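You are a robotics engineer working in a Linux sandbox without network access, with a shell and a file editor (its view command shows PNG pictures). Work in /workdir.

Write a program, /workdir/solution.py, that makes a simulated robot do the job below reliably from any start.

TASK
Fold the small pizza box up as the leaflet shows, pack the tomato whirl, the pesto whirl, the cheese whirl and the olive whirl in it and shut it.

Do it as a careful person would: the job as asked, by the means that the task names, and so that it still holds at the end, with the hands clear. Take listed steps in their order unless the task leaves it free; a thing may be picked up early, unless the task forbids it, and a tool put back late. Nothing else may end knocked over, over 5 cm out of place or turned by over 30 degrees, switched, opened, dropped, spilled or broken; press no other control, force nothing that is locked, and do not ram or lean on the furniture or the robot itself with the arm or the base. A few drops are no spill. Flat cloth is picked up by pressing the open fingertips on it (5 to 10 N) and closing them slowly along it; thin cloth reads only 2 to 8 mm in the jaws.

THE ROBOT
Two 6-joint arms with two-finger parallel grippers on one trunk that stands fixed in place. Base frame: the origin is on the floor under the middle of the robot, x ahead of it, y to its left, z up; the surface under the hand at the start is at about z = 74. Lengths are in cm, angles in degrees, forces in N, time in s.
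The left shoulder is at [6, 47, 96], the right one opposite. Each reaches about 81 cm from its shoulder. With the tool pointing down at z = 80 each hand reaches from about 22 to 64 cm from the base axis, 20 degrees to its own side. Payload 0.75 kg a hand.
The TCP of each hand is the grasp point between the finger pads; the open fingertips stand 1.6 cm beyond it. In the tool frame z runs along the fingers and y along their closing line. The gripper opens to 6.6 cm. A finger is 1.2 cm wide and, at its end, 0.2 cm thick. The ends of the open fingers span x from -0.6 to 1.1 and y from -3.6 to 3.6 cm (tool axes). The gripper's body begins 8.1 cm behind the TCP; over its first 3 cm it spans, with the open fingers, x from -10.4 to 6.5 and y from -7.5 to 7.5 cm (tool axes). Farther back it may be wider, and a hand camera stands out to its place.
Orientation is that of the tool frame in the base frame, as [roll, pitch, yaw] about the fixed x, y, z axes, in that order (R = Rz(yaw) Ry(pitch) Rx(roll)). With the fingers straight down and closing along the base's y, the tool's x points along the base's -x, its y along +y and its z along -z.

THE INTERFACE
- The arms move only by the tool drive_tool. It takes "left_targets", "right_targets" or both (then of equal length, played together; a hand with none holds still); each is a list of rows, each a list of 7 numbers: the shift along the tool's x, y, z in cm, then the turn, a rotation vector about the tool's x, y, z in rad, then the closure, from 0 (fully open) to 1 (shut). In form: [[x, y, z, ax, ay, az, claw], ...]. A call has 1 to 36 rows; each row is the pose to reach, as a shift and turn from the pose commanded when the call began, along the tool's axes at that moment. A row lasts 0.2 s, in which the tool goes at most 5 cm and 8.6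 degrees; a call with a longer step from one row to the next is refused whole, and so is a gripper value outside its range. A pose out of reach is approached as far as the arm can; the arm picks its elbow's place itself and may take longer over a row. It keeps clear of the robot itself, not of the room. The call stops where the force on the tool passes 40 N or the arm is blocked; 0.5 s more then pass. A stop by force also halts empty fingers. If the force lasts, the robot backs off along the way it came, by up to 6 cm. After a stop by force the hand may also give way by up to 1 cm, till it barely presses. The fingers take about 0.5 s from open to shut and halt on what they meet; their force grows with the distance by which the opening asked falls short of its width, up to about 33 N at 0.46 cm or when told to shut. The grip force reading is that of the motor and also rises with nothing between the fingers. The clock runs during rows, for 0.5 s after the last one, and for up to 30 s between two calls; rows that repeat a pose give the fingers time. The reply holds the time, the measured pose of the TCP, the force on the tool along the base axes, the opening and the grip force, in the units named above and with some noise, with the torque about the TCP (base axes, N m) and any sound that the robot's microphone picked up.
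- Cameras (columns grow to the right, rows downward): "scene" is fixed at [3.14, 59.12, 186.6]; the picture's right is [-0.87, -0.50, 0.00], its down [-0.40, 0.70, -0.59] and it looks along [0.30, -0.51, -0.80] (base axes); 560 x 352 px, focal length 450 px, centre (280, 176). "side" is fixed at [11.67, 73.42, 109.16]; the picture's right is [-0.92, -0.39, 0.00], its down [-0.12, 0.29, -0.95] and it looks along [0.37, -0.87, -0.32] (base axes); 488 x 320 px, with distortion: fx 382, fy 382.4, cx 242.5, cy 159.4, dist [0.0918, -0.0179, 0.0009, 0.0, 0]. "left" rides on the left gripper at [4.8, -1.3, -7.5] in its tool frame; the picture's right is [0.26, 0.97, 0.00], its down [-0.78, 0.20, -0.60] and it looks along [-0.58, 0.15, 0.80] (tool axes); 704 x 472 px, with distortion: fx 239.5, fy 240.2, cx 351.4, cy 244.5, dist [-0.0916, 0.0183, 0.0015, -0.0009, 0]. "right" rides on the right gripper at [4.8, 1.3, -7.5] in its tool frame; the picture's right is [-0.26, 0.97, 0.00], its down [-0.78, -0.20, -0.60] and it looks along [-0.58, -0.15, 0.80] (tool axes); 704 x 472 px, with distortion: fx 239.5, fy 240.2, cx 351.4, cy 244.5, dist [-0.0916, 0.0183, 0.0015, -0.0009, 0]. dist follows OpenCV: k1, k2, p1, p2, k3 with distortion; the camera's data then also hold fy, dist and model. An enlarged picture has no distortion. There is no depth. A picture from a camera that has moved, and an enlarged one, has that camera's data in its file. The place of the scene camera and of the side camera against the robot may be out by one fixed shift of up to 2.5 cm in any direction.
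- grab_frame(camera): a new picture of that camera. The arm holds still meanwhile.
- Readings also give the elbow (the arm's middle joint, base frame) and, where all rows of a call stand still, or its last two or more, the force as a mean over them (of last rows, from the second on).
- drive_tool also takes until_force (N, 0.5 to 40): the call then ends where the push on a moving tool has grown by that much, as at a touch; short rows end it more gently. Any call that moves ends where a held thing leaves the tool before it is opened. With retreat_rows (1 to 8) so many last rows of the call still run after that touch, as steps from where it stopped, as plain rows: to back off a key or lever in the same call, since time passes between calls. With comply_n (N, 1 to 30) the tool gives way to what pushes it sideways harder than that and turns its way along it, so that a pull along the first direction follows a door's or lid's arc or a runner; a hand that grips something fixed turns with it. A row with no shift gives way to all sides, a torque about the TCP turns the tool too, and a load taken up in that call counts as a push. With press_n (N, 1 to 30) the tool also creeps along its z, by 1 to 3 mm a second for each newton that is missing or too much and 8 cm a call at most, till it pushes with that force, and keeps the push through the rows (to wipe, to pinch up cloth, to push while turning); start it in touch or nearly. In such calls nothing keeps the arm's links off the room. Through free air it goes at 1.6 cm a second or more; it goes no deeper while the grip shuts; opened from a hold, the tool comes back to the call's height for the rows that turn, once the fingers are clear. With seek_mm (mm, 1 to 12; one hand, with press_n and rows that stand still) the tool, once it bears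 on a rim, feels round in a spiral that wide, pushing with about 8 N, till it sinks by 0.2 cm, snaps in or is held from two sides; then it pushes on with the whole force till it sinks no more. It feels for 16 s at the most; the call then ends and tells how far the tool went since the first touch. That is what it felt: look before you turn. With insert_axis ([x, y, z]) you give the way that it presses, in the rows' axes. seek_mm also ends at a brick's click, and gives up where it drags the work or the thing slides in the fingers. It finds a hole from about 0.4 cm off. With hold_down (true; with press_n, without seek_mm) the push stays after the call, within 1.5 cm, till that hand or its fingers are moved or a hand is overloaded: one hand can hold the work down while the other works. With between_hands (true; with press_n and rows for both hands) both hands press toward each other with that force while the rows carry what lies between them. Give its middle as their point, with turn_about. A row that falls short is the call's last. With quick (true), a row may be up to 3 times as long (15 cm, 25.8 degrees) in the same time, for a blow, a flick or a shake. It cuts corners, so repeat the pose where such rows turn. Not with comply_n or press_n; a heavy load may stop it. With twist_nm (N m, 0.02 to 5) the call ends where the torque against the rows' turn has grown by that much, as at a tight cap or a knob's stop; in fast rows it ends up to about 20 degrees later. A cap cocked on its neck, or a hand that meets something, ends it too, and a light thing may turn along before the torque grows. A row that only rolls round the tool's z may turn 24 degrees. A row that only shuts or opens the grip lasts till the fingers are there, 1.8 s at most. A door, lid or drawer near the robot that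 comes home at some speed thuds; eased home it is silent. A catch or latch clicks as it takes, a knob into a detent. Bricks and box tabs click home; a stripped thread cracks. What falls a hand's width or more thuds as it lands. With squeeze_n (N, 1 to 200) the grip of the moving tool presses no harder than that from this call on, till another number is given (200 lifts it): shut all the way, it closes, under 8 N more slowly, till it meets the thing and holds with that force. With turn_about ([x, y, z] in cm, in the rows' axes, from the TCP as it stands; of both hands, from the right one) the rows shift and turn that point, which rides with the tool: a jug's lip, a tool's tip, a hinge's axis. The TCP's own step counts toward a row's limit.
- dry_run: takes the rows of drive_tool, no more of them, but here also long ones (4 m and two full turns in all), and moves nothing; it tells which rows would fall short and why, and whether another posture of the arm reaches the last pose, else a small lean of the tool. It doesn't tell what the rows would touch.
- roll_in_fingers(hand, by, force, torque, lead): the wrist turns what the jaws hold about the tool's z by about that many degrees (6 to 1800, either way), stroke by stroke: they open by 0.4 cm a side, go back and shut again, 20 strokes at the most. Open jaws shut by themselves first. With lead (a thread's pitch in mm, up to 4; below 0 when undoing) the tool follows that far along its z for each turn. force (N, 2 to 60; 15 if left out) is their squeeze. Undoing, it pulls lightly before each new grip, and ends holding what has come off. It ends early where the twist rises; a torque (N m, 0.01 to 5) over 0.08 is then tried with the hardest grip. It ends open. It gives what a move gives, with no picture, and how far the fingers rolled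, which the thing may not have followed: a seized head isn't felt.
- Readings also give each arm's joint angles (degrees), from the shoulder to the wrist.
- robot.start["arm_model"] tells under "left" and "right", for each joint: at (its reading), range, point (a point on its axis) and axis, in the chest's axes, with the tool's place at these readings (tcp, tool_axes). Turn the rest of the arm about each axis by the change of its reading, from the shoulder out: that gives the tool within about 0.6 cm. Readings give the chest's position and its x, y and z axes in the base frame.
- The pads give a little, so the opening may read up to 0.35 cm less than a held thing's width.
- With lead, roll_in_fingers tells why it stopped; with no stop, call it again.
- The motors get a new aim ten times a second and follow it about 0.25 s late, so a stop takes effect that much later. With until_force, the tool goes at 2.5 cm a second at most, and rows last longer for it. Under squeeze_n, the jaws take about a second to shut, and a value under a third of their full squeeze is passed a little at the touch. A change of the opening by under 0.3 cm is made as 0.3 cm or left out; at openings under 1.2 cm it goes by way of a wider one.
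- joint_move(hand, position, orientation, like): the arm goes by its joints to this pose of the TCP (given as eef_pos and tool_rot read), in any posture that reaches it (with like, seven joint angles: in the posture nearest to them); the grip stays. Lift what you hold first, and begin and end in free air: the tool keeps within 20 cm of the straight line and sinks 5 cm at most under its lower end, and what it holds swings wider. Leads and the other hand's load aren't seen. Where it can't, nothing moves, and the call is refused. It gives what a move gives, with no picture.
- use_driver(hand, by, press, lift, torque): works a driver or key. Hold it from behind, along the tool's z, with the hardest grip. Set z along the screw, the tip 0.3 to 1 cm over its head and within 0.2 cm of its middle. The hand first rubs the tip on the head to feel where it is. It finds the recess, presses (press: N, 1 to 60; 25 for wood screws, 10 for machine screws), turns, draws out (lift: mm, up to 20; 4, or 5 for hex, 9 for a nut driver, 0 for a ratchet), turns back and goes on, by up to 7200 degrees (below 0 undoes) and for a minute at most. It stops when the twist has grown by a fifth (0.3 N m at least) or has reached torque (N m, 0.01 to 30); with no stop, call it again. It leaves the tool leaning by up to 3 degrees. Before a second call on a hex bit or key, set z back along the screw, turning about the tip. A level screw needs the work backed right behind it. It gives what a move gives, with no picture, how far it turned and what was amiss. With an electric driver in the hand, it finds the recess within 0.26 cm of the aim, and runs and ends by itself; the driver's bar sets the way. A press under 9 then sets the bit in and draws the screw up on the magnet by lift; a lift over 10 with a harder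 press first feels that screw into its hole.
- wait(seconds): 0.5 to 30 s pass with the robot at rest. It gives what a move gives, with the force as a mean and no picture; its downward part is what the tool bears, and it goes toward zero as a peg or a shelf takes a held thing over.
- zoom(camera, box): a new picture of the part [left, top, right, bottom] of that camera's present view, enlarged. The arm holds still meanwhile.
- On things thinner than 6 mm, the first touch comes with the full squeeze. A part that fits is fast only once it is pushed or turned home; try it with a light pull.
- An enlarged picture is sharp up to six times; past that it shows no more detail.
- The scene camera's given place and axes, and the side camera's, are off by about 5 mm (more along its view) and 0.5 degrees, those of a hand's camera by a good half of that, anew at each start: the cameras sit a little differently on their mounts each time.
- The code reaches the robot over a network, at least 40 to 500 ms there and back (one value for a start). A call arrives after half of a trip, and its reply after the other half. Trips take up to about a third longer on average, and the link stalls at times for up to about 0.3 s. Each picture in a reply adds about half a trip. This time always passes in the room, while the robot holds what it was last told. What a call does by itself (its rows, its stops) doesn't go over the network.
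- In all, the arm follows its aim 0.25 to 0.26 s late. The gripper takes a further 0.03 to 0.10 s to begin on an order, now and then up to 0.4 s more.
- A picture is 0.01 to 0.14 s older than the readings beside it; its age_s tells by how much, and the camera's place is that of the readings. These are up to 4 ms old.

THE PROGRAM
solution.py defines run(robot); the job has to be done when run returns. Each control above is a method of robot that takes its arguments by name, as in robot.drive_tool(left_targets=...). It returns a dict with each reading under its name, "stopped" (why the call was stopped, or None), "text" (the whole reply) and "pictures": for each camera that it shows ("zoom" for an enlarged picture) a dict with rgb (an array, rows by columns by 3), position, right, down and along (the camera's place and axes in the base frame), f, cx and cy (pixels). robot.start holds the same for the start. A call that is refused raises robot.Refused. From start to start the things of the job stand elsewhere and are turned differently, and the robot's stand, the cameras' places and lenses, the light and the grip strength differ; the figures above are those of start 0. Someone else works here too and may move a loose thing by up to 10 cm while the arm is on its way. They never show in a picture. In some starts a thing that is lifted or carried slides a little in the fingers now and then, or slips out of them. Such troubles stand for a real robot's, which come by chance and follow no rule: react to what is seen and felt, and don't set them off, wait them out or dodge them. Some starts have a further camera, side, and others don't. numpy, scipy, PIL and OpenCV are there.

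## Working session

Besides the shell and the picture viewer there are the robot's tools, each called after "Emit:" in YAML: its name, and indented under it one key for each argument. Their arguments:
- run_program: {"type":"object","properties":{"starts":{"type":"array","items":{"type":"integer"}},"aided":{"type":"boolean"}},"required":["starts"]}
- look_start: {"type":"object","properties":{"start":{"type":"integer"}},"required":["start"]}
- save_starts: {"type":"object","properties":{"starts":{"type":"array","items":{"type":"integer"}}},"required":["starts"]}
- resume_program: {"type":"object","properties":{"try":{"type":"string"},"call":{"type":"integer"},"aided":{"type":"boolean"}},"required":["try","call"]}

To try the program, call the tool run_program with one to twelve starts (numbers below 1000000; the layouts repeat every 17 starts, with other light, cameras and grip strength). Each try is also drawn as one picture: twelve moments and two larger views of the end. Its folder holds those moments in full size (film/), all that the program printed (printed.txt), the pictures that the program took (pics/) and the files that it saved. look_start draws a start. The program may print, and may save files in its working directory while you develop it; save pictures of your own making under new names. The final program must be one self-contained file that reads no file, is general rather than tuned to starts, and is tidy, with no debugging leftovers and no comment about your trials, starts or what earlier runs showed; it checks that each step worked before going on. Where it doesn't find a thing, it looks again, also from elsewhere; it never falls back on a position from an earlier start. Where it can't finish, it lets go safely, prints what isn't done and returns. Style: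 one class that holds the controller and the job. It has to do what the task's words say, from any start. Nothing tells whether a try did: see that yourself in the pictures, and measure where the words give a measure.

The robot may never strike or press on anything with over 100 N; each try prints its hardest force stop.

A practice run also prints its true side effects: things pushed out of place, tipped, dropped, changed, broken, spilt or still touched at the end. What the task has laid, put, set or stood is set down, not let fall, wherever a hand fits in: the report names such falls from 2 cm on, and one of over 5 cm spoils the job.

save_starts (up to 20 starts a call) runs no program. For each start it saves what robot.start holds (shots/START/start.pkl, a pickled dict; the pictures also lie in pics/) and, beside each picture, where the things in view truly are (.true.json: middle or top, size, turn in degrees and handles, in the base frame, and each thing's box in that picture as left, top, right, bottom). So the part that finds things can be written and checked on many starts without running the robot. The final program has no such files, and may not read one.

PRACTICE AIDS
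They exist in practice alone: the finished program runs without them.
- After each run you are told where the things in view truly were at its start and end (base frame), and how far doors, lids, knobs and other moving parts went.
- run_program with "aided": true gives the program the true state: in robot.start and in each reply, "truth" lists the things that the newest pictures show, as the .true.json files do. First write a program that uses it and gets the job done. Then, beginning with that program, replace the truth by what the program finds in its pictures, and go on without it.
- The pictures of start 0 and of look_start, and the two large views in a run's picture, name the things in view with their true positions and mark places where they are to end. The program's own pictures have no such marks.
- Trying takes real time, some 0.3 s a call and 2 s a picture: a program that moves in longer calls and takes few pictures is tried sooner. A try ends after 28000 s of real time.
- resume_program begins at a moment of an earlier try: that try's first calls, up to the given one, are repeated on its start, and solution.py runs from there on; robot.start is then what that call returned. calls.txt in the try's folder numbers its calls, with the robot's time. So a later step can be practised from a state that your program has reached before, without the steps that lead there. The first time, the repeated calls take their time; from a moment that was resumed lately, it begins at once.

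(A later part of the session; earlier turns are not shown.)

```bash
cd /workdir && cat p5_pack.py p9_tail.py dev.py go gx lg sm e1.py
```

```text
    # ------------------------------------------------------------------ packing

    def bearing(self, point):
        """The azimuth of a point from the right shoulder."""
        return np.degrees(np.arctan2(*(point - self.arms["right"].points[0])[1::-1]))

    def leaning(self, tip, toward, lean, gap=None):
        """The hand leant toward an azimuth, with level jaws and its camera underneath."""
        return self.goal(tip, self.pointing(toward, lean, toward), gap)

    def lean_for(self, tip, toward):
        """The smallest lean at which the right hand reaches a point with room to spare."""
        for lean in range(0, 55, 5):
            wrist = tip - HAND * self.pointing(toward, lean, toward)[:, 2]
            if np.linalg.norm(wrist - self.arms["right"].points[1]) < REACH - 1:
                break
        return lean

    def clearance(self, goal):
        """How far the gripper's body stays from the box in a pose."""
        return np.linalg.norm((goal.tip + (BODY - TIP) @ goal.frame.T)[:, None] - self.outline(), axis=2).min()

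    def is_packed(self, whirl):
        return np.abs(self.in_box(whirl.top)[:2]).max() < 7

    def loose_whirls(self, count):
        """Look from one place after another till this many whirls are seen outside the box."""
        found = []
        for x, y in ([] if self.tray is None else [self.tray[:2] - [3, 0]]) + [(40, -34), (50, -20), (46, -6), (32, -22)]:
            seen = self.whirls(self.overlook("right", x, y), (x + 4, y), 26)
            found += [whirl for whirl in seen if not self.is_packed(whirl)
                      and all(np.linalg.norm(whirl.top - other.top) > 4.5 for other in found)]
            if len(found) >= count:
                break
        if not found:
            raise Stuck("no whirl is to be seen")
        return sorted(found, key=lambda whirl: -whirl.score)[:count]

    def packed_whirls(self):
        """Look into the box from above."""
        self.travel("right", self.leaning(self.spot(2, 2, 15), self.yaw + ENTRY, 15, OPEN), 2)
        view = self.take("right")
        if not self.locate(view):
            raise Stuck("the box isn't where it was expected")
        return [whirl for whirl in self.whirls(view, self.spot(0, 0), 10) if self.is_packed(whirl)]

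    def carry(self, *goals, **options):
        return self.move("right", *goals, carrying=True, **options) and self.opening("right") > 4.2

    def pick(self, top, toward, lean):
        """Take up the whirl that was seen here. False if it isn't in the jaws afterwards."""
        for _ in range(4):
            self.travel("right", self.leaning(top + 6 * UP, toward, lean, OPEN), 0.4)
            seen = [whirl.top for whirl in self.whirls(self.take("right"), top, 12)]
            if not seen:
                return False
            expected, top = top, min(seen, key=lambda point: np.linalg.norm(point - top))
            if np.linalg.norm(top - expected) > 4:
                return False
            if np.linalg.norm(top - expected) < 1.5:
                break
        grip = self.leaning(top - 1.6 * UP, toward, lean)
        self.settle("right", self.leaning(top + 1.2 * UP, toward, lean))
        self.go("right", grip, step=0.8)
        self.go("right", self.goal(gap=0), hold=7, squeeze_n=4)
        ring = np.array([self.rot(UP, angle) @ [WHIRL_RADIUS + 0.4, 0, 0] for angle in range(0, 360, 30)])
        self.arms["right"].held = np.vstack([ring + 1.9 * UP, ring - 0.9 * UP]) @ grip.frame + TIP
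        return 4.4 < self.opening("right") < 5.7 and self.carry(self.goal(top + 2.6 * UP))

    def set_down(self, goal):
        """Lower the whirl in the jaws to this pose, let go and rise."""
        self.carry(self.goal(goal.tip + 1.6 * UP, goal.frame), goal, step=0.8, hold=1)
        self.arms["right"].gap = self.opening("right")
        self.go("right", self.goal(gap=6.1, rest=3), self.goal(goal.tip + 2.6 * UP), self.goal(goal.tip + 11 * UP, gap=OPEN),
                step=1.5)

    def put(self, place, lean):
        """Carry the whirl in the jaws low round the lid, and set it down at a place in the box."""
        def at(x, y, height):
            return self.leaning(self.spot(x, y, height), self.yaw + ENTRY, lean)

        tip, frame = self.pose("right")
        (x, y, z), wide = self.in_box(tip), -16 - 7 * np.sin(np.radians(lean))
        corners = [(x, max(y, 39)), (wide, max(y, 39))] if y > 8 and x > -9 else [(wide, y)] if y > 8 else []
        path = [self.goal(tip, frame), *[at(*corner, z) for corner in corners]]
        path += [at(wide, 4, z), at(wide, 4, 7.5)] if corners else [at(x, y, 7.5)]
        if not self.carry(*path):
            return
        for _ in range(3):
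            above = at(*place, 7.5)
            if not self.carry(above):
                return
            if not self.locate(self.take("right")):
                if self.carry(*path[::-1]):
                    self.set_down(self.goal(tip - 4.2 * UP, frame))
                raise Stuck("the box isn't where it was expected")
            if np.linalg.norm(at(*place, 7.5).tip - above.tip) < 1.5:
                break
        self.settle("right", at(*place, 6.5))
        self.set_down(at(*place, 0.9))
        self.disturb(0.3, 1)

    def fetch(self, top, place):
        """Move a whirl to a place in the box, with the hand at the same lean at both ends."""
        entry, radial = self.yaw + ENTRY, self.bearing(top)
        lean = max(self.lean_for(self.spot(*place, 6.5), entry), self.lean_for(top + 3 * UP, radial))
        turns = [turn for turn in radial + np.arange(-90, 91, 15) if self.lean_for(top + 3 * UP, turn) <= lean]
        turn = max(turns, key=lambda turn: min(self.clearance(self.leaning(top - 1.6 * UP, turn, lean)), 6)
                   - abs(self.wrap(turn - entry)) / 60)
        try:
            if self.pick(top, turn, lean):
                self.put(place, lean)
        finally:
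            self.arms["right"].held = None

    def pack(self):
        """Pack the tomato, the pesto, the cheese and the olive whirl, told apart by their colours."""
        order = {4: lambda whirl: -whirl.red, 3: lambda whirl: whirl.red + 0.4 * whirl.light}
        packed = []
        for _ in range(10):
            self.arrange((35, 5), right=[self.leaning(self.spot(*place, 6.5), self.yaw + ENTRY, 25) for place in PLACES])
            packed = self.packed_whirls()
            if len(packed) >= len(PLACES):
                return
            room = [min([np.linalg.norm(self.in_box(whirl.top)[:2] - place) for whirl in packed] + [5]) for place in PLACES]
            loose = self.loose_whirls(len(PLACES) - len(packed))
            self.fetch(min(loose, key=order.get(len(loose), lambda whirl: -whirl.light)).top, PLACES[np.argmax(room)])
        raise Stuck(f"only {len(packed)} whirls are in the box")

    # ------------------------------------------------------------------ the job

    def steps_of_job(self):
        """Each step: what it does, how, and the creases that it may leave at any angle if it goes wrong."""
        def both(part):
            return [f"{side} {part}" for side in SIDES]

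        return [("find the blank and the whirls", self.find_things, []),
                ("fold up the sides", self.fold_sides, both("side")),
                ("fold in the front ears", lambda: self.fold_ears("front"), both("front ear")),
                ("raise the front wall", self.stand_front, ["front"]),
                ("fold in the back ears", lambda: self.fold_ears("back"), both("back ear")),
                ("roll the front wall in", self.roll_front, ["front"] + both("side") + both("back ear")),
                ("square the back ears", self.square_ears, both("back ear")),
                ("fold the wings", self.fold_wings, both("wing")),
                ("fold the flap", self.fold_flap, ["flap"]),
                ("raise the back wall", self.stand_back, ["back"]),
                ("pack the whirls", self.pack, []),
                ("shut the lid", self.shut, ["back", "lid", "flap"])]

    def withdraw(self):
        """Let go with both hands and take them away from the box."""
        for hand in HANDS:
            with suppress(Stuck, self.robot.Refused):
                self.back_off(hand)
        for hand in HANDS:
            with suppress(Stuck, self.robot.Refused):
                self.park(hand)

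    def attempt(self, name, step, creases):
        """Do a step; after trouble let go, find the box again and go on from what is seen."""
        for retry in range(4):
            try:
                if retry:
                    for crease in creases:
                        self.expect(crease, self.angle(crease), 20)
                    self.disturb(2, 6, 2)
                    self.find_box(48, SHAPES if "front" in creases else ())
                step()
                return True
            except (Stuck, self.robot.Refused) as trouble:
                print(f"Trying to {name}: {trouble}.")
                self.withdraw()
        return False

    def run(self):
        steps = self.steps_of_job()
        while steps and self.attempt(*steps[0]):
            steps.pop(0)
        self.withdraw()
        print("Not done: " + "; ".join(step[0] for step in steps) + "." if steps else "The box is packed and shut.")


def run(robot):
    PizzaBoxJob(robot).run()
import os,sys,pickle,time,traceback,inspect
os.environ.setdefault('OPENBLAS_NUM_THREADS','1')
from job import *
np.set_printoptions(suppress=True,precision=2,linewidth=220)
NM={'front wall':'front','wall top':'top','inner wall':'inner','back wall':'back','lid flap':'flap','right lid wing':'right wing','left lid wing':'left wing'}
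def short(n): return ''.join(w[0] for w in n.split()) if ' ' in n else n[:2]
class Link:
    def __init__(s,r,n=0): s.r=r; s.start=r.start; s.n=n; s.T={}; s.fresh={}; s.note(r.start); s.Refused=r.Refused; s.t=0
    def note(s,o):
        s.fresh={}
        for t in o.get('truth',[]):
            n=t['name'].replace('small pizza box','').strip(); s.fresh[NM.get(n,n) or 'box']=t
        s.T.update(s.fresh); s.t=o.get('time_s',getattr(s,'t',0))
    def __getattr__(s,k):
        f=getattr(s.r,k)
        def g(**a):
            o=f(**a); s.n+=1; s.note(o)
            ex=[l[:170] for l in o['text'].split('\n') if not l.startswith(('left_','right_','time_s','chest','left joints','right joints','stops so far'))]
            if ex and k=='drive_tool': print('   !!',s.n,[e[:110] for e in ex])
            return o
        return g
class Dev(PizzaBoxJob):
    def __init__(s,robot,state=None):
        if not isinstance(robot,Off): sys.stdout=open('log.txt','w',buffering=1)
        if state:
            s.table=s.tray=None; s.clicks=0
            s.__dict__.update(pickle.load(open(state if state[0]=='/' else '/workdir/runs/'+state,'rb'))); s.robot=Link(robot,s.calls); s.robot.T={**s.T,**s.robot.T}; s.build_blank()
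            for a in s.arms.values(): a.gain=getattr(a,'gain',.9); a.held=getattr(a,'held',None)
        else: super().__init__(Link(robot))
        s.dump=True; s.told={}
    def save(s,name):
        s.calls=s.robot.n; s.T=s.robot.T; s.reading={k:v for k,v in s.reading.items() if k!='pictures'}
        pickle.dump({k:v for k,v in s.__dict__.items() if k not in('robot','sheet')},open(name+'.pkl','wb')); print('SAVED',name,'at call',s.calls)
    def tr(s,all=False):
        T=s.robot.T; b=T.get('box'); now={short(n):round(t['now']) for n,t in T.items() if 'now' in t}
        if b: now['@']=f"{b['centre'][0]},{b['centre'][1]},{b['yaw']%360:.0f}"+(f" tilt{b['tilt']}" if b['tilt'] else '')
        o={k:v for k,v in now.items() if (all and v!=0) or (v!=s.told.get(k,0) if k=='@' else abs(v-s.told.get(k,0))>1)}; s.told.update(o)
        return ' '.join(f'{k}={v}' for k,v in o.items())
    def draw(s,view,state):
        im=view.rgb.copy(); e=s.edges(view,state,np.ones(15,bool),3)
        if e:
            for uv,l,f in zip(e.pixels,e.like.max(1),e.free):
                if f: cv2.circle(im,tuple(np.round(uv*8).astype(int)),10,(0,255,0) if l>.35 else (255,0,0),-1,cv2.LINE_AA,3)
        return im
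    def fit(s,view,starts=()):
        f=super().fit(view,starts); s.fits.append(f); return f
    def locate(s,view,shapes=(),reach=12,swing=36):
        k=dict(reach=reach,swing=swing)
        pri=(s.state.copy(),s.spread.copy()); s.fits=[]; ok=super().locate(view,shapes,**k); T=s.robot.fresh
        f=next((f for f in s.fits if f.state is s.state),None) or max(s.fits,key=lambda f:f.evidence); st=f.state
        b=s.robot.T.get('box'); e=f"({st[12]-b['centre'][0]:.1f},{st[13]-b['centre'][1]:.1f},{s.wrap(st[17]-b['yaw']):.0f})" if b else ''
        sd=np.sqrt(np.diag(s.spread))
        a=' '.join(f"{short(n)}={st[18+i]:.0f}"+(f"/{T[n]['now']:.0f}" if n in T else '') for n,i in s.index.items() if i and(pri[1][18+i,18+i]>36 or(shapes and n in STRIP)or(n in T and abs(T[n]['now']-st[18+i])>7)))
        print(f" {s.robot.n} look {view.hand[0]} {'ok' if ok else 'FAIL'} {f.evidence:.0f}/{f.amount:.0f} {[round(f.evidence) for f in s.fits] if len(s.fits)>1 else ''} box {st[12]:.1f},{st[13]:.1f},{st[17]:.0f} e{e} {a}")
        if s.dump:
            cv2.imwrite(f'v{s.robot.n:03d}.jpg',s.draw(view,st)[:,:,::-1],[1,80]); s.fits=[]
            pickle.dump((pri,shapes,k,{k:v for k,v in s.reading.items() if k!='pictures'},view.hand,{h:(a.mount,a.cast,a.held) for h,a in s.arms.items()},T,{**s.pic,'rgb':cv2.imencode('.png',s.pic['rgb'])[1]}),open(f'v{s.robot.n:03d}.pk','wb'))
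        return ok
    def prepare(s,hand,picture):
        s.pic=picture; return super().prepare(hand,picture)
    def save(s,name):
        s.calls=s.robot.n; s.T=s.robot.T; s.reading={k:v for k,v in s.reading.items() if k!='pictures'}
        pickle.dump({k:v for k,v in s.__dict__.items() if k not in('robot','sheet','pic','fits')},open(name+'.pkl','wb')); print('SAVED',name,'at call',s.calls)
    def move(s,h,*goals,**k):
        ok=super().move(h,*goals,**k); f=sys._getframe(1)
        while f.f_code.co_name in('go','carry','lift'): f=f.f_back
        tag=f.f_code.co_name; ch=s.tr()
        if tag in('settle','travel') and ok and not ch: return ok
        tip,R=s.pose(h); a=s.arms[h]; aim=s.forward(h,a.aim+s.state[OFFSETS[h]])[0]; B=s.rot(UP,s.yaw); v=lambda x,n:','.join(f'{c:.{n}f}' for c in x)
        print(f"   {s.robot.n} {tag} {h[0]}{'' if ok else ' STOP'} at {v(s.in_box(tip),1)} e {v((tip-aim)@B,1)} w{s.opening(h):.1f}/{a.gap:.1f} g{s.reading[h+'_grip_force']:.0f} F{v(s.reading[h+'_force'],0)} | {ch}")
        return ok
    def bring(s,place):
        print(' ',s.robot.n,'bring',np.round(s.state[[12,13,17]],1),'->',place); super().bring(place)
    def attempt(s,name,step,creases):
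        i=[x[0] for x in s.steps_of_job()].index(name); ok=super().attempt(name,step,creases)
        print(f"== {i} {name}: {'ok' if ok else 'FAILED'} t={s.robot.t:.0f} | {s.tr(True)}"); s.save(f's{i}'); return ok
    def do(s,a,b=99):
        for st in s.steps_of_job()[a:b+1]:
            if not s.attempt(*st): return False
        if b==99: s.withdraw()
        return True
    def snap(s,name,p=None,r=10,cam='side'):
        if not hasattr(s,'cams'): s.cams={}
        if cam not in s.cams: s.cams[cam]={k:v for k,v in s.robot.grab_frame(camera=cam)['pictures'][cam].items()}
        c=s.cams[cam]; d=(s.spot(0,0,3) if p is None else p)-c['position']; z=d@c['along']; u=c['cx']+c['f']*(d@c['right'])/z; v=c['cy']+c['f']*(d@c['down'])/z; w=c['f']*r/z; H,W=c['rgb'].shape[:2]
        o=s.robot.zoom(camera=cam,box=[int(x) for x in np.clip([u-1.5*w,v-w,u+1.5*w,v+w],0,[W,H,W,H])]); cv2.imwrite(name+'.png',o['pictures']['zoom']['rgb'][:,:,::-1])
    def whirls(s,view,middle,reach):
        F=PizzaBoxJob.whirls(s,view,middle,reach); W={k[:3]:np.array(t['centre']) for k,t in s.robot.T.items() if 'whirl' in k}; o=[]; im=view.rgb.copy()
        for f in F:
            k=min(W,key=lambda k:np.linalg.norm((W[k]-f.top)[:2])) if W else ''
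            o.append(f"{k} {f.score:.2f} {np.round((f.top-(W[k] if W else 0))[:2],1)}")
            a=np.linspace(0,6.28,24)
            for uv in s.project(view,s.camera(view,s.state),f.top+2.6*np.c_[np.cos(a),np.sin(a),0*a]): cv2.circle(im,tuple(np.round(uv).astype(int)),1,(0,255,255),-1)
        print(f" {s.robot.n} whirls",' | '.join(o))
        if s.dump: cv2.imwrite(f'w{s.robot.n:03d}.jpg',im[:,:,::-1],[1,80])
        return F
    def find_table(s,views):
        super().find_table(views); near=lambda y:next((x for x in np.arange(5,60,.5) if (s.table@[x,y,1]).max()<0),-1)
        print('  table near edge at y=-10,5,20,35:',[float(near(y)) for y in(-10,5,20,35)],'left end',max([y for y in range(70) if (s.table@[42,y,1]).max()<0]),'tray',s.tray)
def guard(f):
    def run(robot):
        try: f(robot)
        except Exception as e: print(''.join(l for l in traceback.format_exc().splitlines(True) if '^^' not in l and '~~' not in l)[-900:])
    return run
class Off:
    offline=1; Refused=Exception
    def __init__(s,n):
        import json
        s.start=pickle.load(open(f'/workdir/shots/{n}/start.pkl','rb')); s.start['truth']=[t for c in s.start['pictures'] for t in json.load(open(f'/workdir/shots/{n}/pics/000_{c}.true.json'))['things']]
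def replay(path,start=7):
    d=Dev(Off(start%17)); d.dump=False; pri,shapes,k,d.reading,hand,arms,T,pic=pickle.load(open(path,'rb')); d.state,d.spread=pri[0].copy(),pri[1].copy()
    st=os.path.dirname(path)+'/s0.pkl'
    if os.path.exists(st): d.arms=pickle.load(open(st,'rb'))['arms']
    for h,(m,c,held) in arms.items(): d.arms[h].mount,d.arms[h].cast,d.arms[h].held=m,c,held
    d.robot.fresh=T; d.robot.T=T; return d,d.prepare(hand,{**pic,'rgb':cv2.imdecode(pic['rgb'],1)}),shapes,k
#!/bin/sh
# ./go a b [run/state] : write a dev solution that does steps a..b
cd /workdir; sh build.sh; python3 -c "import dev" || exit 1
cat > solution.py <<E
import sys
sys.path.insert(0,'/workdir')
from dev import *
@guard
def run(robot):
    d=Dev(robot${3:+,'$3.pkl'})
    $4
    d.do($1,$2)
E
[ -n "$3" ] && python3 -c "import pickle;print('call',pickle.load(open('/workdir/runs/$3.pkl','rb'))['calls'])"
true
#!/bin/sh
# ./gx 'GLOB' NAME 'code' : dev solution that picks runs/GLOB/NAME.pkl by the robot's time
cd /workdir; sh build.sh; python3 -c "import dev" || exit 1
cat > solution.py <<F
import sys,glob
sys.path.insert(0,'/workdir')
from dev import *
@guard
def run(robot):
    fs=[f for g in '$1'.split() for f in glob.glob('/workdir/runs/'+g+'/$2.pkl')]
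    d=Dev(robot,min(fs,key=lambda f:abs(pickle.load(open(f,'rb'))['reading']['time_s']-robot.start['time_s'])))
    $3
F
python3 - <<F
import glob,pickle
print({f.split('/')[-2]:pickle.load(open(f,'rb'))['calls'] for g in '$1'.split() for f in sorted(glob.glob('/workdir/runs/'+g+'/$2.pkl'))})
F
#!/bin/sh
# log of the latest run, or of the run whose number is given
if [ -n "$1" ] && [ "$1" != - ]; then d=$(ls -d /workdir/runs/$1*/ | tail -1); else d=$(ls -d /workdir/runs/*/ | tail -1); fi; echo $d; cut -c1-${2:-220} $d/log.txt
#!/bin/sh
# summary of the logs of these runs
for n in "$@"; do for d in /workdir/runs/$n*/; do echo $d; grep -E '^==|^Trying|FAIL|STOP|Error|^Not|bring|near edge' $d/log.txt | cut -c1-${W:-170}; done; done
from dev import *
def release(s):
    s.go("right", s.on_back_ears(5.6, 4.6), s.on_back_ears(7.5, 6), step=0.6)
def ab(s,rel=9,prop=3.6):
    poses = [s.rolling(2.5, 42, 30, 13), s.astride((2.9, 1), (-0.9, 1.7)), s.on_top(5)]
    s.arrange((38, 17), left=poses, right=[s.on_back_ears(5, OPEN)])
    s.look_at_strip(SHAPES[3:]); s.hold_sides(); s.look("left"); s.clicks=0
    job, now = s.job("left", "front", (0, -8.65), 1), [s.angle(name) for name in STRIP]
    start = s.rolling(1.6, *now, 2)
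    s.settle("left", s.goal(start.tip + 3 * UP, start.frame, start.gap))
    stages = ((1.6, (0, 0, 0), 0), (1.6, (55, 25, 25), 0), (1.5, (75, 35, 30), 0), (1.4, (88, 45, 30), 1),
                  (1.3, (90, 62, 35), 3), (1.3, (90, 80, 40), 5), (1.3, (90, 97, 45), 7), (2.4, (90, 94, 50), 4),
                  (3.4, (90, 92, 54), 3))
    path = [s.rolling(reach, *np.maximum(angles, now), 0, press) for reach, angles, press in stages]+[s.astride((2.9, 1), (-0.9, 1.7), 3)]
    s.go("left", start, *path[:4], step=0.6, turn=3)
    for i,goal in list(enumerate(path))[4:]:
        s.go("left", goal, step=0.6, turn=3)
        if i==rel: release(s)
    s.save('over')
    for inside, roll in zip(np.linspace(2.6, 0.8, 7), np.linspace(11, 0, 7)):
        height = 1 + 0.15 * (2.6 - inside)
        width = (inside + 0.15) * np.cos(np.radians(roll)) + (5.25 - height) * np.sin(np.radians(roll))
        s.go("left", s.jaws(job, inside, roll, width, height, 3, gap=width - 0.3), hold=2, squeeze_n=13)
    s.save('pinch')
    s.go("left", s.goal(gap=0), hold=3, squeeze_n=8)
    s.move("left", s.jaws(job, 0.8, 0, 0.9, 0.8, 13, 0), hold=3)
    s.arms["left"].gap = s.opening("left")
    s.go("left", s.astride((1.8, 1.2), (-1, 1.2)), s.astride((2.3, 1.5), (-4.3, 1.5), rest=2),
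                s.astride((2.3, 10), (-4.3, 10)), step=1.5, squeeze_n=200)
    s.disturb(0.5, 2, 2)
    s.hover("left", lambda: s.on_top(12), SHAPES[-2:])
    print(s.seat_tabs())
```

```bash
cd /workdir && awk '/def rolling/{f=1} /def on_top/{f=0} f' old/v3/p4_job.py; cut -c1-170 runs/078_start3/log.txt | tail -42
```

```text
    def rolling(self, reach, front, top, inner, clear=0.0, press=0.0):
        """One fingertip on the outside of the inner wall and the other behind the front wall, at these angles."""
        upper = self.on_strip(reach, front, top, inner) - [clear, 0]
        height = min(3.6 * np.sin(np.radians(front)), upper[1])
        inside = min(-height / np.tan(np.radians(front)) - 0.2, upper[0] - 0.47 * (upper[1] - height))
        return self.astride(upper, (inside, height), press)

    def roll_strip(self):
        """Push the inner wall over with one finger, prop the front wall with the other, and pinch them together."""
        job, now = self.job("left", "front", (0, -8.65), 1), [self.angle(name) for name in STRIP]
        start = self.rolling(1.6, *now, 2)
        self.settle("left", self.goal(start.tip + 3 * UP, start.frame, start.gap))
        stages = ((1.6, (0, 0, 0), 0), (1.6, (55, 25, 25), 0), (1.5, (75, 35, 30), 0), (1.4, (88, 45, 30), 1),
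                  (1.3, (90, 62, 35), 3), (1.3, (90, 80, 40), 5), (1.3, (90, 97, 45), 7), (2.4, (90, 94, 50), 4),
                  (3.4, (90, 92, 54), 3))
        path = [self.rolling(reach, *np.maximum(angles, now), 0, press) for reach, angles, press in stages]
        for goal in [start, *path, self.astride((2.9, 1), (-0.9, 1.7), 3)]:
            self.go("left", goal, step=0.6, turn=3)
        for inside, roll in zip(np.linspace(2.6, 0.8, 7), np.linspace(11, 0, 7)):
            height = 1 + 0.15 * (2.6 - inside)
            width = (inside + 0.15) * np.cos(np.radians(roll)) + (5.25 - height) * np.sin(np.radians(roll))
            self.go("left", self.jaws(job, inside, roll, width, height, gap=width - 0.3), hold=2)
        self.go("left", self.goal(gap=0), hold=3, squeeze_n=8)
        if self.opening("left") < 1.3:
            self.move("left", self.jaws(job, 0.8, 0, 0.9, 1, 13, 0), hold=3)
        self.arms["left"].gap = self.opening("left")
        self.go("left", self.astride((1.8, 1.2), (-1, 1.2)), self.astride((2.3, 1.5), (-4.3, 1.5), rest=2),
                self.astride((2.3, 10), (-4.3, 10)), step=1.5, squeeze_n=200)

   262 settle l at -0.2,-12.7,13.3 e -0.2,-0.0,-0.1 w6.6/6.6 g0 F12,-3,-5 | rs=72 rbe=82 rfe=80 fr=38 to=3 ls=75 lfe=80 in=16 lbe=84 @=35.7,19.3,180
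 263 look l ok 78/153 [77, 78, 27, 49] box 35.7,19.2,179 e(0.0,-0.1,-1) fr=37/38 to=3/3 in=16/16
 265 look r ok 66/131  box 35.9,19.3,180 e(0.2,-0.0,-0) 
   269 hold_sides r at 0.0,3.2,4.8 e 0.0,-0.0,0.2 w6.6/6.6 g0 F-7,-13,10 | rs=74 rbe=85
   270 hold_sides r at -0.0,3.3,4.7 e -0.0,0.1,0.2 w6.5/6.6 g0 F-4,-6,19 | 
   271 hold_sides r at -0.0,3.5,4.2 e -0.0,0.2,0.0 w5.4/5.6 g0 F0,-2,22 | rs=82 rbe=82 ls=80 lbe=82
   272 hold_sides r at -0.1,3.5,4.0 e -0.1,0.2,0.1 w4.5/4.7 g0 F1,-0,23 | rs=88 rfe=84 ls=84
   273 hold_sides r at -0.0,3.5,3.7 e -0.0,0.2,-0.0 w3.9/4.0 g0 F-8,-11,25 | rs=92 rfe=88 fr=36 ls=89 lfe=85 @=35.8,19.3,180
 274 look l ok 64/126  box 35.9,19.4,179 e(0.1,0.1,-1) 
   277 ab l at -0.1,-8.7,5.0 e -0.1,-0.7,-0.0 w3.3/3.4 g0 F5,10,-4 | rfe=90 fr=91 to=27 lfe=90 in=28 @=35.8,19.3,179
   278 ab l at -0.2,-8.0,4.6 e -0.2,-0.2,0.0 w3.0/2.9 g1 F-0,4,-3 | to=62
   279 ab l at -0.4,-7.8,4.7 e -0.4,-0.0,0.5 w2.5/2.5 g2 F-4,2,4 | to=70 in=32
   280 ab l at -0.4,-7.9,4.2 e -0.4,0.0,0.3 w2.0/2.0 g2 F0,-0,1 | fr=89 to=96
   281 ab l at -0.2,-7.5,3.4 e -0.2,0.1,0.1 w2.4/2.5 g2 F-9,6,9 | to=98 in=43
   282 ab l at -0.2,-7.2,2.5 e -0.2,0.1,0.0 w3.1/3.0 g0 F-5,4,7 | in=45
   283 ab l at -0.2,-7.5,1.3 e -0.2,0.2,-0.1 w3.8/3.9 g1 F-9,6,6 | in=56
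   284 release r at 0.4,3.4,5.7 e 0.4,0.1,-0.6 w6.0/6.0 g0 F10,15,-10 | rs=90 rbe=79 in=52 lbe=79 @=35.8,19.7,180
SAVED over at call 284
   !! 285 ['stopped in row 3 (left hand): the held thing left the tool; the commanded pose is now the measured one']
   286 ab l at -0.1,-7.7,1.1 e -0.1,0.1,-0.2 w3.1/3.2 g3 F-2,3,2 | in=62 @=35.8,19.5,180 tilt1
   !! 287 ['stopped in row 3 (left hand): the held thing left the tool; the commanded pose is now the measured one']
   288 ab l at 0.2,-8.0,1.0 e 0.2,-0.1,-0.3 w2.8/2.8 g4 F10,-8,-7 | ba=2 to=92 in=68 @=35.5,19.8,180 tilt2
   289 ab l at 0.2,-8.1,1.2 e 0.2,-0.1,-0.1 w2.4/2.4 g7 F7,-7,1 | to=88 in=75 @=35.4,19.9,179 tilt2
   290 ab l at 0.2,-8.3,1.2 e 0.2,-0.2,-0.1 w2.0/1.9 g0 F2,-3,-8 | rs=88 ba=0 to=70 in=107 @=35.4,19.5,179
   291 ab l at 0.2,-8.4,1.0 e 0.2,-0.2,-0.2 w1.6/1.5 g0 F6,-4,-7 | 
   !! 292 ['stopped in row 3 (left hand): the held thing left the tool; the commanded pose is now the measured one']
   293 ab l at 0.1,-8.5,1.0 e 0.1,-0.3,-0.2 w1.4/1.1 g1 F5,-3,-6 | @=35.5,19.7,179
   294 ab l at 0.2,-8.6,1.0 e 0.2,-0.2,-0.3 w0.8/0.7 g21 F7,-6,0 | in=110 @=35.5,19.6,179
SAVED pinch at call 294
   295 ab l at 0.2,-8.5,1.1 e 0.2,-0.1,-0.2 w0.8/0.0 g20 F2,-2,-4 | @=35.4,19.6,179
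   296 ab l at 0.2,-8.6,0.9 e 0.2,-0.3,0.1 w0.8/0.0 g21 F-5,4,25 | to=76 in=104 @=35.5,19.6,179
   297 ab l at -0.3,-9.8,9.9 e -0.3,-0.1,-0.1 w6.6/6.6 g0 F0,1,-10 | in=102 @=35.5,19.6,180
 299 look l ok 46/110 [17, 46] box 35.8,19.6,179 e(0.3,0.0,-1) fr=89/90 to=81/77 in=94/102
   !! 301 ['heard: click, click']
   301 seat_tabs l at 0.1,-8.2,5.4 e 0.1,-0.1,0.0 w6.6/6.6 g0 F-4,4,27 | to=89 in=90
   302 seat_tabs l at 0.0,-8.1,12.4 e -0.0,0.0,0.0 w6.6/6.6 g0 F-0,0,-9 | 
 303 look l ok 41/100 [18, 41] box 35.8,19.6,179 e(0.3,0.0,-1) fr=89/89 to=82/89 in=95/90
True
```

```bash
cd /workdir && awk '/== 10/{f=1} f' runs/074_start3/log.txt | cut -c1-170 | head -75
```

```text
== 10 pack the whirls: ok t=1316 | rs=90 rbe=92 ba=30 rfe=90 fl=66 rw=89 fr=89 li=-1 to=87 ls=90 lfe=90 in=92 lbe=94 lw=94 @=34.9,5.3,180
SAVED s10 at call 680
 682 look l ok 50/117  box 35.2,5.0,180 e(0.3,-0.3,-0) 
   684 lower_lid l at -0.1,-9.2,4.0 e -0.1,-0.0,0.1 w6.6/6.6 g0 F-8,6,6 | @=34.9,5.2,180
   685 travel r at 1.9,1.8,17.5 e -0.1,-0.2,-0.0 w6.4/6.6 g0 F-0,0,-7 | @=34.9,5.1,180
   686 settle r at 0.0,32.0,17.3 e 0.0,-0.2,-0.3 w6.4/6.6 g0 F1,1,5 | @=34.9,5.0,180
   688 push_lid r at -0.3,27.4,6.2 e -0.3,-0.1,0.1 w3.7/3.6 g0 F-5,-1,5 | 
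   689 push_lid r at -0.2,8.1,16.4 e -0.2,0.2,0.2 w6.6/6.6 g0 F-6,-9,3 | li=11
   690 lower_lid r at -0.3,8.4,13.5 e -0.3,0.2,0.1 w6.6/6.6 g0 F-7,-9,4 | ba=91 li=13
   691 lower_lid r at -0.2,7.8,11.4 e -0.2,0.0,0.2 w6.6/6.6 g0 F-5,-8,5 | li=20
   692 lower_lid r at -0.3,7.1,9.5 e -0.3,-0.1,0.2 w6.6/6.6 g0 F-6,-8,6 | li=28
   693 lower_lid r at -0.4,7.3,8.3 e -0.4,-0.1,0.2 w6.6/6.6 g1 F-6,-9,6 | li=35
   694 lower_lid r at -0.4,7.4,7.7 e -0.4,-0.2,0.4 w6.6/6.6 g0 F-7,-8,6 | li=41
   695 lower_lid r at -0.4,7.1,7.1 e -0.4,0.0,0.3 w6.6/6.6 g0 F1,1,6 | li=45
   696 lower_lid r at -0.4,6.9,6.6 e -0.4,0.1,0.2 w6.6/6.6 g0 F-8,-11,4 | li=50
   697 lower_lid r at -0.4,6.6,6.4 e -0.4,0.0,0.2 w6.6/6.6 g0 F-6,-11,5 | li=57
   698 lower_lid r at -0.4,6.5,6.2 e -0.4,0.1,0.3 w6.6/6.5 g0 F-8,-10,4 | li=62
   699 lower_lid r at -0.4,6.1,6.1 e -0.4,-0.1,0.4 w6.2/6.3 g0 F-8,-10,5 | li=67
   700 lower_lid l at -0.1,-14.4,11.5 e -0.1,-0.0,-0.1 w6.6/6.6 g0 F-2,0,-9 | 
   701 travel l at -0.3,-14.4,14.8 e -0.2,-0.0,-0.1 w6.6/6.6 g0 F-2,-0,-8 | @=34.9,5.1,180
 703 look l ok 27/57  box 35.2,4.9,180 e(0.3,-0.2,0) li=67/67
   707 tuck_flap l at -0.1,-6.6,8.5 e -0.1,0.1,0.2 w6.6/6.6 g0 F-8,10,5 | fl=125
   708 tuck_flap l at -0.0,-6.8,7.8 e -0.0,0.2,0.2 w6.6/6.6 g0 F-0,1,4 | fl=118
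   709 tuck_flap r at -0.4,6.0,6.0 e -0.4,-0.2,0.5 w6.2/6.1 g0 F-8,-11,5 | li=69
   710 tuck_flap l at -0.0,-7.1,7.1 e -0.0,0.2,0.2 w6.6/6.6 g0 F1,-1,5 | fl=114
   711 tuck_flap r at -0.3,5.9,5.8 e -0.3,-0.1,0.5 w6.2/6.1 g0 F-9,-13,4 | li=73
   712 tuck_flap l at -0.1,-7.3,6.6 e -0.1,0.2,0.2 w6.6/6.6 g0 F2,-0,5 | fl=112
   713 tuck_flap r at -0.4,6.0,5.6 e -0.4,-0.1,0.5 w6.2/6.0 g0 F-9,-14,5 | ba=89 li=77
   714 tuck_flap l at 0.0,-7.6,6.3 e 0.0,0.1,-0.0 w6.6/6.6 g0 F5,-2,-3 | fl=107
   715 tuck_flap r at -0.4,6.1,5.4 e -0.4,0.1,0.3 w5.9/6.0 g1 F-8,-13,4 | ba=87 fl=102 li=84 lbe=92
   716 tuck_flap l at 0.0,-7.8,6.2 e 0.0,0.0,-0.1 w6.6/6.6 g0 F7,-2,-6 | fl=98
   717 tuck_flap r at -0.5,6.0,5.3 e -0.5,0.0,0.4 w5.9/5.9 g1 F-9,-15,4 | rbe=89 fl=91 li=87 lbe=89
   718 tuck_flap l at -0.2,-10.4,10.8 e -0.2,-0.0,0.2 w6.6/6.6 g0 F-1,-1,-9 | 
   719 tuck_flap r at -0.5,5.9,5.0 e -0.5,-0.1,0.4 w5.9/5.8 g0 F-9,-13,3 | ba=89 li=89
   720 tuck_flap l at -0.0,-5.4,6.3 e -0.0,-0.0,0.2 w6.6/6.6 g0 F4,0,4 | @=34.9,5.2,180
   721 tuck_flap l at 0.5,-5.9,5.0 e 0.5,-0.5,-0.8 w6.6/6.6 g1 F-1,1,9 | fl=87 li=93
   722 tuck_flap l at 0.4,-5.9,15.3 e -0.1,0.0,0.3 w6.6/6.6 g0 F0,0,-8 | 
   723 tuck_flap r at -0.2,6.6,6.1 e -0.2,-0.0,-0.1 w6.6/6.6 g0 F10,11,-6 | 
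   724 tuck_flap r at -0.6,6.6,16.1 e -0.4,-0.0,-0.0 w6.6/6.6 g0 F-1,1,-8 | fl=85
 727 look l ok 22/57  box 35.1,4.9,180 e(0.2,-0.3,0) ba=88 li=73/94
Trying to shut the lid: the lid has sprung open.
 730 look l ok 30/58  box 35.2,4.4,180 e(0.3,-0.8,0) ba=98 li=78/94 fl=75/85
 732 look l ok 31/91 [31, 29] box 35.1,4.2,180 e(0.2,-1.0,0) li=80/94 fl=71/85
   734 lower_lid l at 0.1,-9.2,3.9 e 0.1,-0.0,0.0 w6.6/6.6 g0 F-8,7,6 | @=35.0,4.3,181
   735 settle r at 0.0,-3.9,7.7 e 0.0,0.0,-0.2 w5.2/5.3 g0 F-7,-10,5 | @=35.0,4.2,181
   736 settle r at 0.0,-4.3,7.6 e 0.0,-0.3,0.4 w5.4/5.3 g0 F-8,-9,8 | fl=88
   738 settle r at -0.0,-4.0,7.4 e -0.0,-0.0,0.3 w5.3/5.3 g0 F2,5,7 | fl=85 li=95
   !! 739 ['stopped in row 4 (right hand): the force on the tool passed its limit at 45 N (the readings are from after the']
   739 push_lid r STOP at -1.2,-5.1,7.1 e 0.0,0.0,0.0 w4.6/1.5 g0 F8,11,-4 | fl=88 li=92 to=85 in=94 @=36.2,5.3,181
Trying to shut the lid: the right hand was stopped.
   740 back_off l at -0.5,-13.4,11.9 e 0.2,0.4,0.2 w6.6/6.6 g0 F9,-6,-9 | 
   741 back_off r at -0.7,-0.6,14.8 e 0.4,0.2,-0.1 w6.6/6.6 g0 F8,11,-6 | fl=92 li=82 @=35.7,2.9,181
   743 settle r at 3.1,32.3,24.2 e -0.2,0.1,0.4 w6.6/6.6 g0 F9,8,1 | ba=87
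 745 look l ok 25/50  box 35.9,1.9,181 e(0.2,-1.0,-0) ba=99 li=69/82 fl=78/92
 747 look l ok 11/60 [11, -4] box 36.0,1.8,181 e(0.3,-1.1,-0) li=71/82 fl=77/92
   751 lower_lid l at -0.2,-9.1,4.0 e -0.2,0.0,0.1 w6.6/6.6 g0 F-8,7,6 | @=35.7,1.9,181
   752 settle r at 0.7,-3.3,10.8 e 0.7,-0.1,-0.2 w6.6/6.6 g0 F-8,-9,3 | @=35.7,1.8,181
   753 settle r at 0.3,-3.4,10.0 e 0.3,-0.3,0.2 w6.6/6.6 g0 F-8,-7,6 | li=85 @=35.8,1.8,181
   755 settle r at 0.1,-3.0,9.6 e 0.1,0.2,-0.2 w6.6/6.6 g0 F3,3,0 | li=87
   756 push_lid r at -0.1,-4.0,7.4 e -0.1,-0.1,0.5 w5.0/5.0 g0 F7,11,-6 | fl=85 li=95 @=35.7,0.7,181
   757 push_lid r at -0.3,-4.5,6.9 e -0.3,-0.1,0.5 w4.0/4.1 g0 F1,2,3 | fl=88 li=92
   758 lower_lid r at -0.1,2.4,9.5 e -0.1,0.1,-0.1 w6.6/6.6 g0 F-0,-1,-8 | fl=85 li=95 @=35.6,0.1,181
   759 lower_lid r at -0.0,4.3,8.5 e -0.0,0.4,-0.2 w6.6/6.6 g0 F10,13,-3 | 
   760 lower_lid r at -0.0,5.5,7.7 e -0.0,0.3,-0.2 w6.6/6.6 g0 F9,12,-4 | 
   761 lower_lid r at 0.1,6.5,7.2 e 0.1,0.2,-0.1 w6.6/6.6 g0 F10,12,-5 | 
   762 lower_lid r at 0.0,7.2,7.0 e 0.0,0.2,0.1 w6.6/6.6 g0 F10,10,-5 | 
   763 lower_lid r at -0.4,6.5,7.6 e -0.4,-0.2,1.4 w6.5/6.6 g0 F3,0,16 | ba=90 fl=89 li=92 @=36.1,0.9,182
   764 lower_lid r at -0.5,6.3,7.7 e -0.5,-0.3,1.6 w6.5/6.6 g0 F-3,-4,20 | rbe=91 lbe=91 @=36.2,1.1,182
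   765 lower_lid r at -0.7,6.3,7.8 e -0.7,-0.2,1.7 w6.5/6.6 g0 F2,-5,24 | rbe=95 lbe=95 @=36.2,1.2,182
   766 lower_lid r at -0.6,6.1,7.6 e -0.6,-0.3,1.7 w6.5/6.5 g0 F-10,-14,18 | @=36.3,1.3,182
   767 lower_lid r at -0.7,5.8,7.4 e -0.7,-0.4,1.7 w6.5/6.3 g0 F-11,-14,17 | @=36.3,1.4,182
   768 lower_lid l at 0.1,-14.5,11.6 e 0.1,-0.1,-0.0 w6.6/6.6 g0 F1,-2,-9 | 
   770 settle l at 0.1,-12.4,17.5 e 0.1,-0.1,-0.0 w6.6/6.6 g0 F1,-2,5 | @=36.3,1.5,182
 771 look l ok 14/53 [14, 6] box 36.4,1.3,182 e(0.1,-0.2,-0) li=69/91 fl=76/89
   774 tuck_flap l at -0.1,-6.4,8.1 e -0.1,0.4,0.3 w6.6/6.6 g0 F-9,8,5 | 
```

View /workdir/runs/074_start3/v727.jpg

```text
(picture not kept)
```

```bash
cd /workdir && awk '/== 7/{f=1} /Trying to shut/{if(f){print; n++; if(n==1){c=6}}} f&&!n{print} n&&c-->0{print}' runs/074_start0/log.txt | cut -c1-150 | awk '/== 7/,/== 8/;/== 10/,0' | head -80
```

```text
== 7 fold the wings: ok t=1312 | rbe=94 rs=91 rw=89 rfe=90 lbe=94 fr=90 ls=91 to=88 lfe=90 in=92 fl=1 lw=93 @=35.6,13.5,178
SAVED s7 at call 687
 689 look r ok 23/47  box 36.3,12.8,177 e(0.7,-0.7,-1) 
   691 prise r at -0.1,31.0,0.3 e -0.1,0.3,0.1 w6.6/6.6 g0 F-6,-11,22 | 
   692 prise r at -0.1,31.0,1.2 e -0.1,0.4,0.1 w5.8/5.4 g9 F-9,-16,22 | fl=24 @=35.6,13.6,178
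   693 prise r at -0.1,30.7,1.6 e -0.1,0.4,0.2 w5.6/5.1 g8 F-7,-14,27 | fl=37
   694 prise r at -0.1,30.4,2.1 e -0.1,0.3,0.3 w5.4/5.0 g6 F-7,-14,23 | fl=49
   695 prise r at -0.1,30.1,2.4 e -0.1,0.3,0.3 w5.1/4.8 g7 F-8,-19,24 | fl=61
   696 let_go r at 0.4,31.1,7.0 e 0.4,0.1,0.0 w6.6/6.6 g0 F8,8,-7 | fl=29 @=35.6,13.8,178
 698 look r ok 27/58  box 36.2,13.2,177 e(0.6,-0.6,-1) fl=27/29
   702 prise r at 0.1,30.8,0.3 e 0.1,0.2,0.0 w6.6/6.6 g0 F5,4,24 | @=35.6,13.9,178
   703 prise r at 0.2,30.6,0.3 e 0.2,-0.0,0.0 w6.0/4.6 g9 F1,4,19 | @=35.6,13.8,178
   704 prise r at 0.1,30.3,1.2 e 0.1,0.0,0.1 w5.4/5.2 g6 F-8,-12,19 | fl=55 @=35.6,13.7,178
   705 prise r at 0.1,29.7,1.7 e 0.1,-0.0,0.1 w4.4/4.5 g0 F-7,-9,20 | fl=82
   706 prise r at 0.2,29.1,1.9 e 0.2,0.1,0.1 w3.5/3.7 g0 F-8,-15,19 | fl=105
   707 let_go r at 0.1,31.0,7.0 e 0.1,0.2,0.0 w6.6/6.6 g0 F8,10,-6 | fl=52 @=35.7,13.9,178
 709 look r ok 24/61  box 36.0,13.4,178 e(0.3,-0.5,-0) fl=49/52
   713 prise r at 0.1,29.6,0.4 e 0.1,0.0,0.1 w6.6/6.6 g0 F6,6,24 | @=35.7,14.0,178
   714 prise r at 0.3,29.2,0.4 e 0.3,-0.3,0.1 w4.7/4.6 g4 F1,3,19 | fl=72 @=35.5,13.4,178
   715 prise r at 0.4,29.0,1.0 e 0.4,-0.3,0.2 w3.8/3.7 g2 F-8,-9,19 | fl=98 @=35.5,13.3,178
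   716 prise r at 0.4,28.3,1.3 e 0.4,-0.3,0.2 w2.6/2.6 g0 F-9,-12,20 | fl=136
   !! 717 ['stopped in row 7 (right hand): the held thing left the tool; the commanded pose is now the measured one']
   717 prise r STOP at 0.4,27.6,1.0 e 0.0,0.0,0.0 w0.8/0.8 g16 F5,10,2 | fl=166 @=35.4,13.2,178
   718 let_go r at -0.1,30.5,7.0 e -0.1,0.0,0.0 w6.6/6.6 g0 F8,11,-6 | fl=90 @=35.7,13.5,178
 720 look r ok 35/79  box 36.3,13.0,177 e(0.6,-0.5,-1) fl=85/90
== 8 fold the flap: ok t=1390 | rbe=94 rs=91 rw=89 rfe=90 lbe=94 fr=90 ls=91 to=88 lfe=90 in=92 fl=90 lw=93 @=35.7,13.5,178
== 10 pack the whirls: ok t=1628 | rbe=94 rs=91 ba=30 rw=89 li=-1 rfe=90 lbe=94 fr=90 ls=90 to=86 lfe=90 in=93 fl=88 lw=93 @=34.7,5.6,180
SAVED s10 at call 850
 852 look l ok 48/118  box 35.4,5.0,180 e(0.7,-0.6,-0) 
   855 lower_lid l at 0.1,-9.3,3.8 e 0.1,-0.1,-0.1 w6.6/6.6 g0 F-7,7,6 | @=34.7,5.4,180
   858 settle r at 0.1,32.4,11.7 e 0.1,0.2,-0.3 w6.4/6.6 g0 F3,-0,5 | @=34.7,5.3,180
   860 push_lid r at -0.1,27.6,6.0 e -0.1,0.0,-0.1 w3.7/3.7 g0 F-4,-1,5 | 
   861 push_lid r at -0.2,8.0,16.4 e -0.2,-0.0,0.2 w6.6/6.6 g0 F-9,-10,2 | li=11
   862 lower_lid r at -0.3,8.1,13.6 e -0.3,-0.1,0.3 w6.6/6.6 g0 F-9,-9,4 | ba=91 li=14
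   863 lower_lid r at -0.3,7.7,11.6 e -0.3,-0.0,0.4 w6.6/6.6 g0 F-9,-12,6 | li=20
   864 lower_lid r at -0.3,7.2,9.9 e -0.3,-0.1,0.5 w6.6/6.6 g0 F-7,-10,6 | li=28
   865 lower_lid r at -0.3,7.2,8.6 e -0.3,-0.2,0.5 w6.6/6.6 g0 F-8,-10,6 | li=35
   866 lower_lid r at -0.3,7.4,7.8 e -0.3,-0.2,0.4 w6.6/6.6 g0 F-9,-11,5 | li=42
   867 lower_lid r at -0.3,7.0,7.3 e -0.3,-0.1,0.5 w6.6/6.6 g0 F3,3,6 | li=45
   868 lower_lid r at -0.2,6.7,6.7 e -0.2,-0.1,0.2 w6.6/6.6 g0 F-9,-11,5 | li=52
   869 lower_lid r at -0.2,6.4,6.4 e -0.2,-0.1,0.2 w6.6/6.6 g0 F-8,-12,6 | li=58
   870 lower_lid r at -0.3,6.3,6.1 e -0.3,-0.0,0.2 w6.6/6.5 g0 F-9,-12,5 | li=64
   871 lower_lid r at -0.3,6.2,5.8 e -0.3,-0.0,0.2 w6.3/6.3 g0 F-10,-13,4 | li=69
   872 lower_lid l at 0.2,-14.2,11.9 e 0.2,0.1,0.3 w6.6/6.6 g0 F-2,-1,-6 | @=34.7,5.4,180
 875 look l ok 26/64  box 35.4,4.9,180 e(0.7,-0.5,-0) li=68/69
   877 tuck_flap l at 0.1,-6.6,8.0 e 0.1,0.2,0.1 w6.6/6.6 g0 F-6,7,4 | fl=128 @=34.7,5.5,180
   878 tuck_flap l at 0.2,-6.9,7.6 e 0.2,0.2,0.2 w6.6/6.6 g0 F-1,-1,4 | fl=118
   879 tuck_flap r at -0.2,6.0,5.8 e -0.2,-0.2,0.3 w6.3/6.1 g0 F-9,-12,4 | 
   880 tuck_flap l at 0.2,-7.1,6.8 e 0.2,0.2,0.1 w6.6/6.6 g0 F1,-2,4 | fl=116
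   881 tuck_flap r at -0.3,6.0,5.8 e -0.3,-0.1,0.5 w6.0/6.1 g1 F-10,-13,5 | li=72 fl=118
   882 tuck_flap l at 0.1,-7.3,6.6 e 0.1,0.2,0.2 w6.6/6.6 g0 F1,-2,4 | fl=113
   883 tuck_flap r at -0.3,5.9,5.7 e -0.3,-0.1,0.4 w6.0/6.0 g0 F-7,-10,5 | li=75 fl=117
   884 tuck_flap l at 0.2,-7.5,6.3 e 0.2,0.2,0.0 w6.6/6.6 g0 F4,-3,-1 | fl=114
   885 tuck_flap r at -0.3,5.9,5.5 e -0.3,-0.1,0.4 w6.0/6.0 g0 F-10,-15,5 | li=78 fl=117 @=34.7,5.5,181
   886 tuck_flap l at 0.2,-7.7,6.3 e 0.2,0.1,-0.0 w6.6/6.6 g0 F6,-4,-4 | 
   887 tuck_flap r at -0.3,5.8,5.5 e -0.3,-0.2,0.5 w6.0/5.9 g0 F-11,-18,6 | li=80 fl=119
   888 tuck_flap l at -0.1,-10.3,10.9 e -0.1,0.1,0.3 w6.6/6.6 g0 F-1,-0,-7 | li=82 fl=96
   889 tuck_flap r at -0.3,5.8,5.1 e -0.3,-0.2,0.4 w6.0/5.8 g0 F-11,-17,3 | li=86 fl=94
   890 tuck_flap l at 0.3,-5.4,6.0 e 0.3,-0.1,-0.1 w6.6/6.6 g0 F-2,4,5 | li=89 fl=92 @=34.7,5.7,180
   891 tuck_flap l at 0.4,-5.8,5.2 e 0.4,-0.4,-0.6 w6.6/6.6 g0 F0,-1,11 | li=92 fl=90
   892 tuck_flap l at 0.6,-5.7,15.6 e 0.2,0.1,0.4 w6.6/6.6 g0 F-1,0,-7 | li=88 fl=92
   893 tuck_flap r at -0.2,6.5,6.2 e -0.2,-0.2,0.0 w6.6/6.6 g0 F12,13,-6 | rbe=90 ba=85 li=73 lbe=90 fl=90
   894 tuck_flap r at -0.5,6.4,16.3 e -0.3,-0.1,0.1 w6.6/6.6 g0 F-1,-2,-8 | ba=63 li=57 @=34.7,5.8,180
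 897 look l ok 28/122 [28, 28] box 35.2,4.4,179 e(0.5,-1.4,-1) ba=75 li=28
Trying to shut the lid: the lid has sprung open.
Trying to shut the lid: the lid has sprung open.
   898 back_off l at -0.0,-16.7,25.6 e -0.1,0.1,0.4 w6.6/6.6 g0 F-1,-1,-8 | 
   899 settle l at 1.6,-31.5,22.0 e 0.0,0.1,0.2 w6.6/6.6 g0 F10,-4,2 | ba=53
 901 look l ok 18/55 [18, 17] box 35.3,5.2,180 e(0.6,-0.6,0) ba=75 li=96/56 fl=61/90
 903 look l ok 17/91 [17, 5] box 35.4,4.8,180 e(0.7,-1.0,0) fl=60/90
   906 lower_lid l at -0.2,-9.2,3.6 e -0.2,-0.1,-0.3 w6.6/6.6 g0 F-7,6,5 | @=34.7,5.0,180
Trying to shut the lid: the right hand was stopped.
Trying to shut the lid: the right hand was stopped.
Trying to shut the lid: the right hand was stopped.
```

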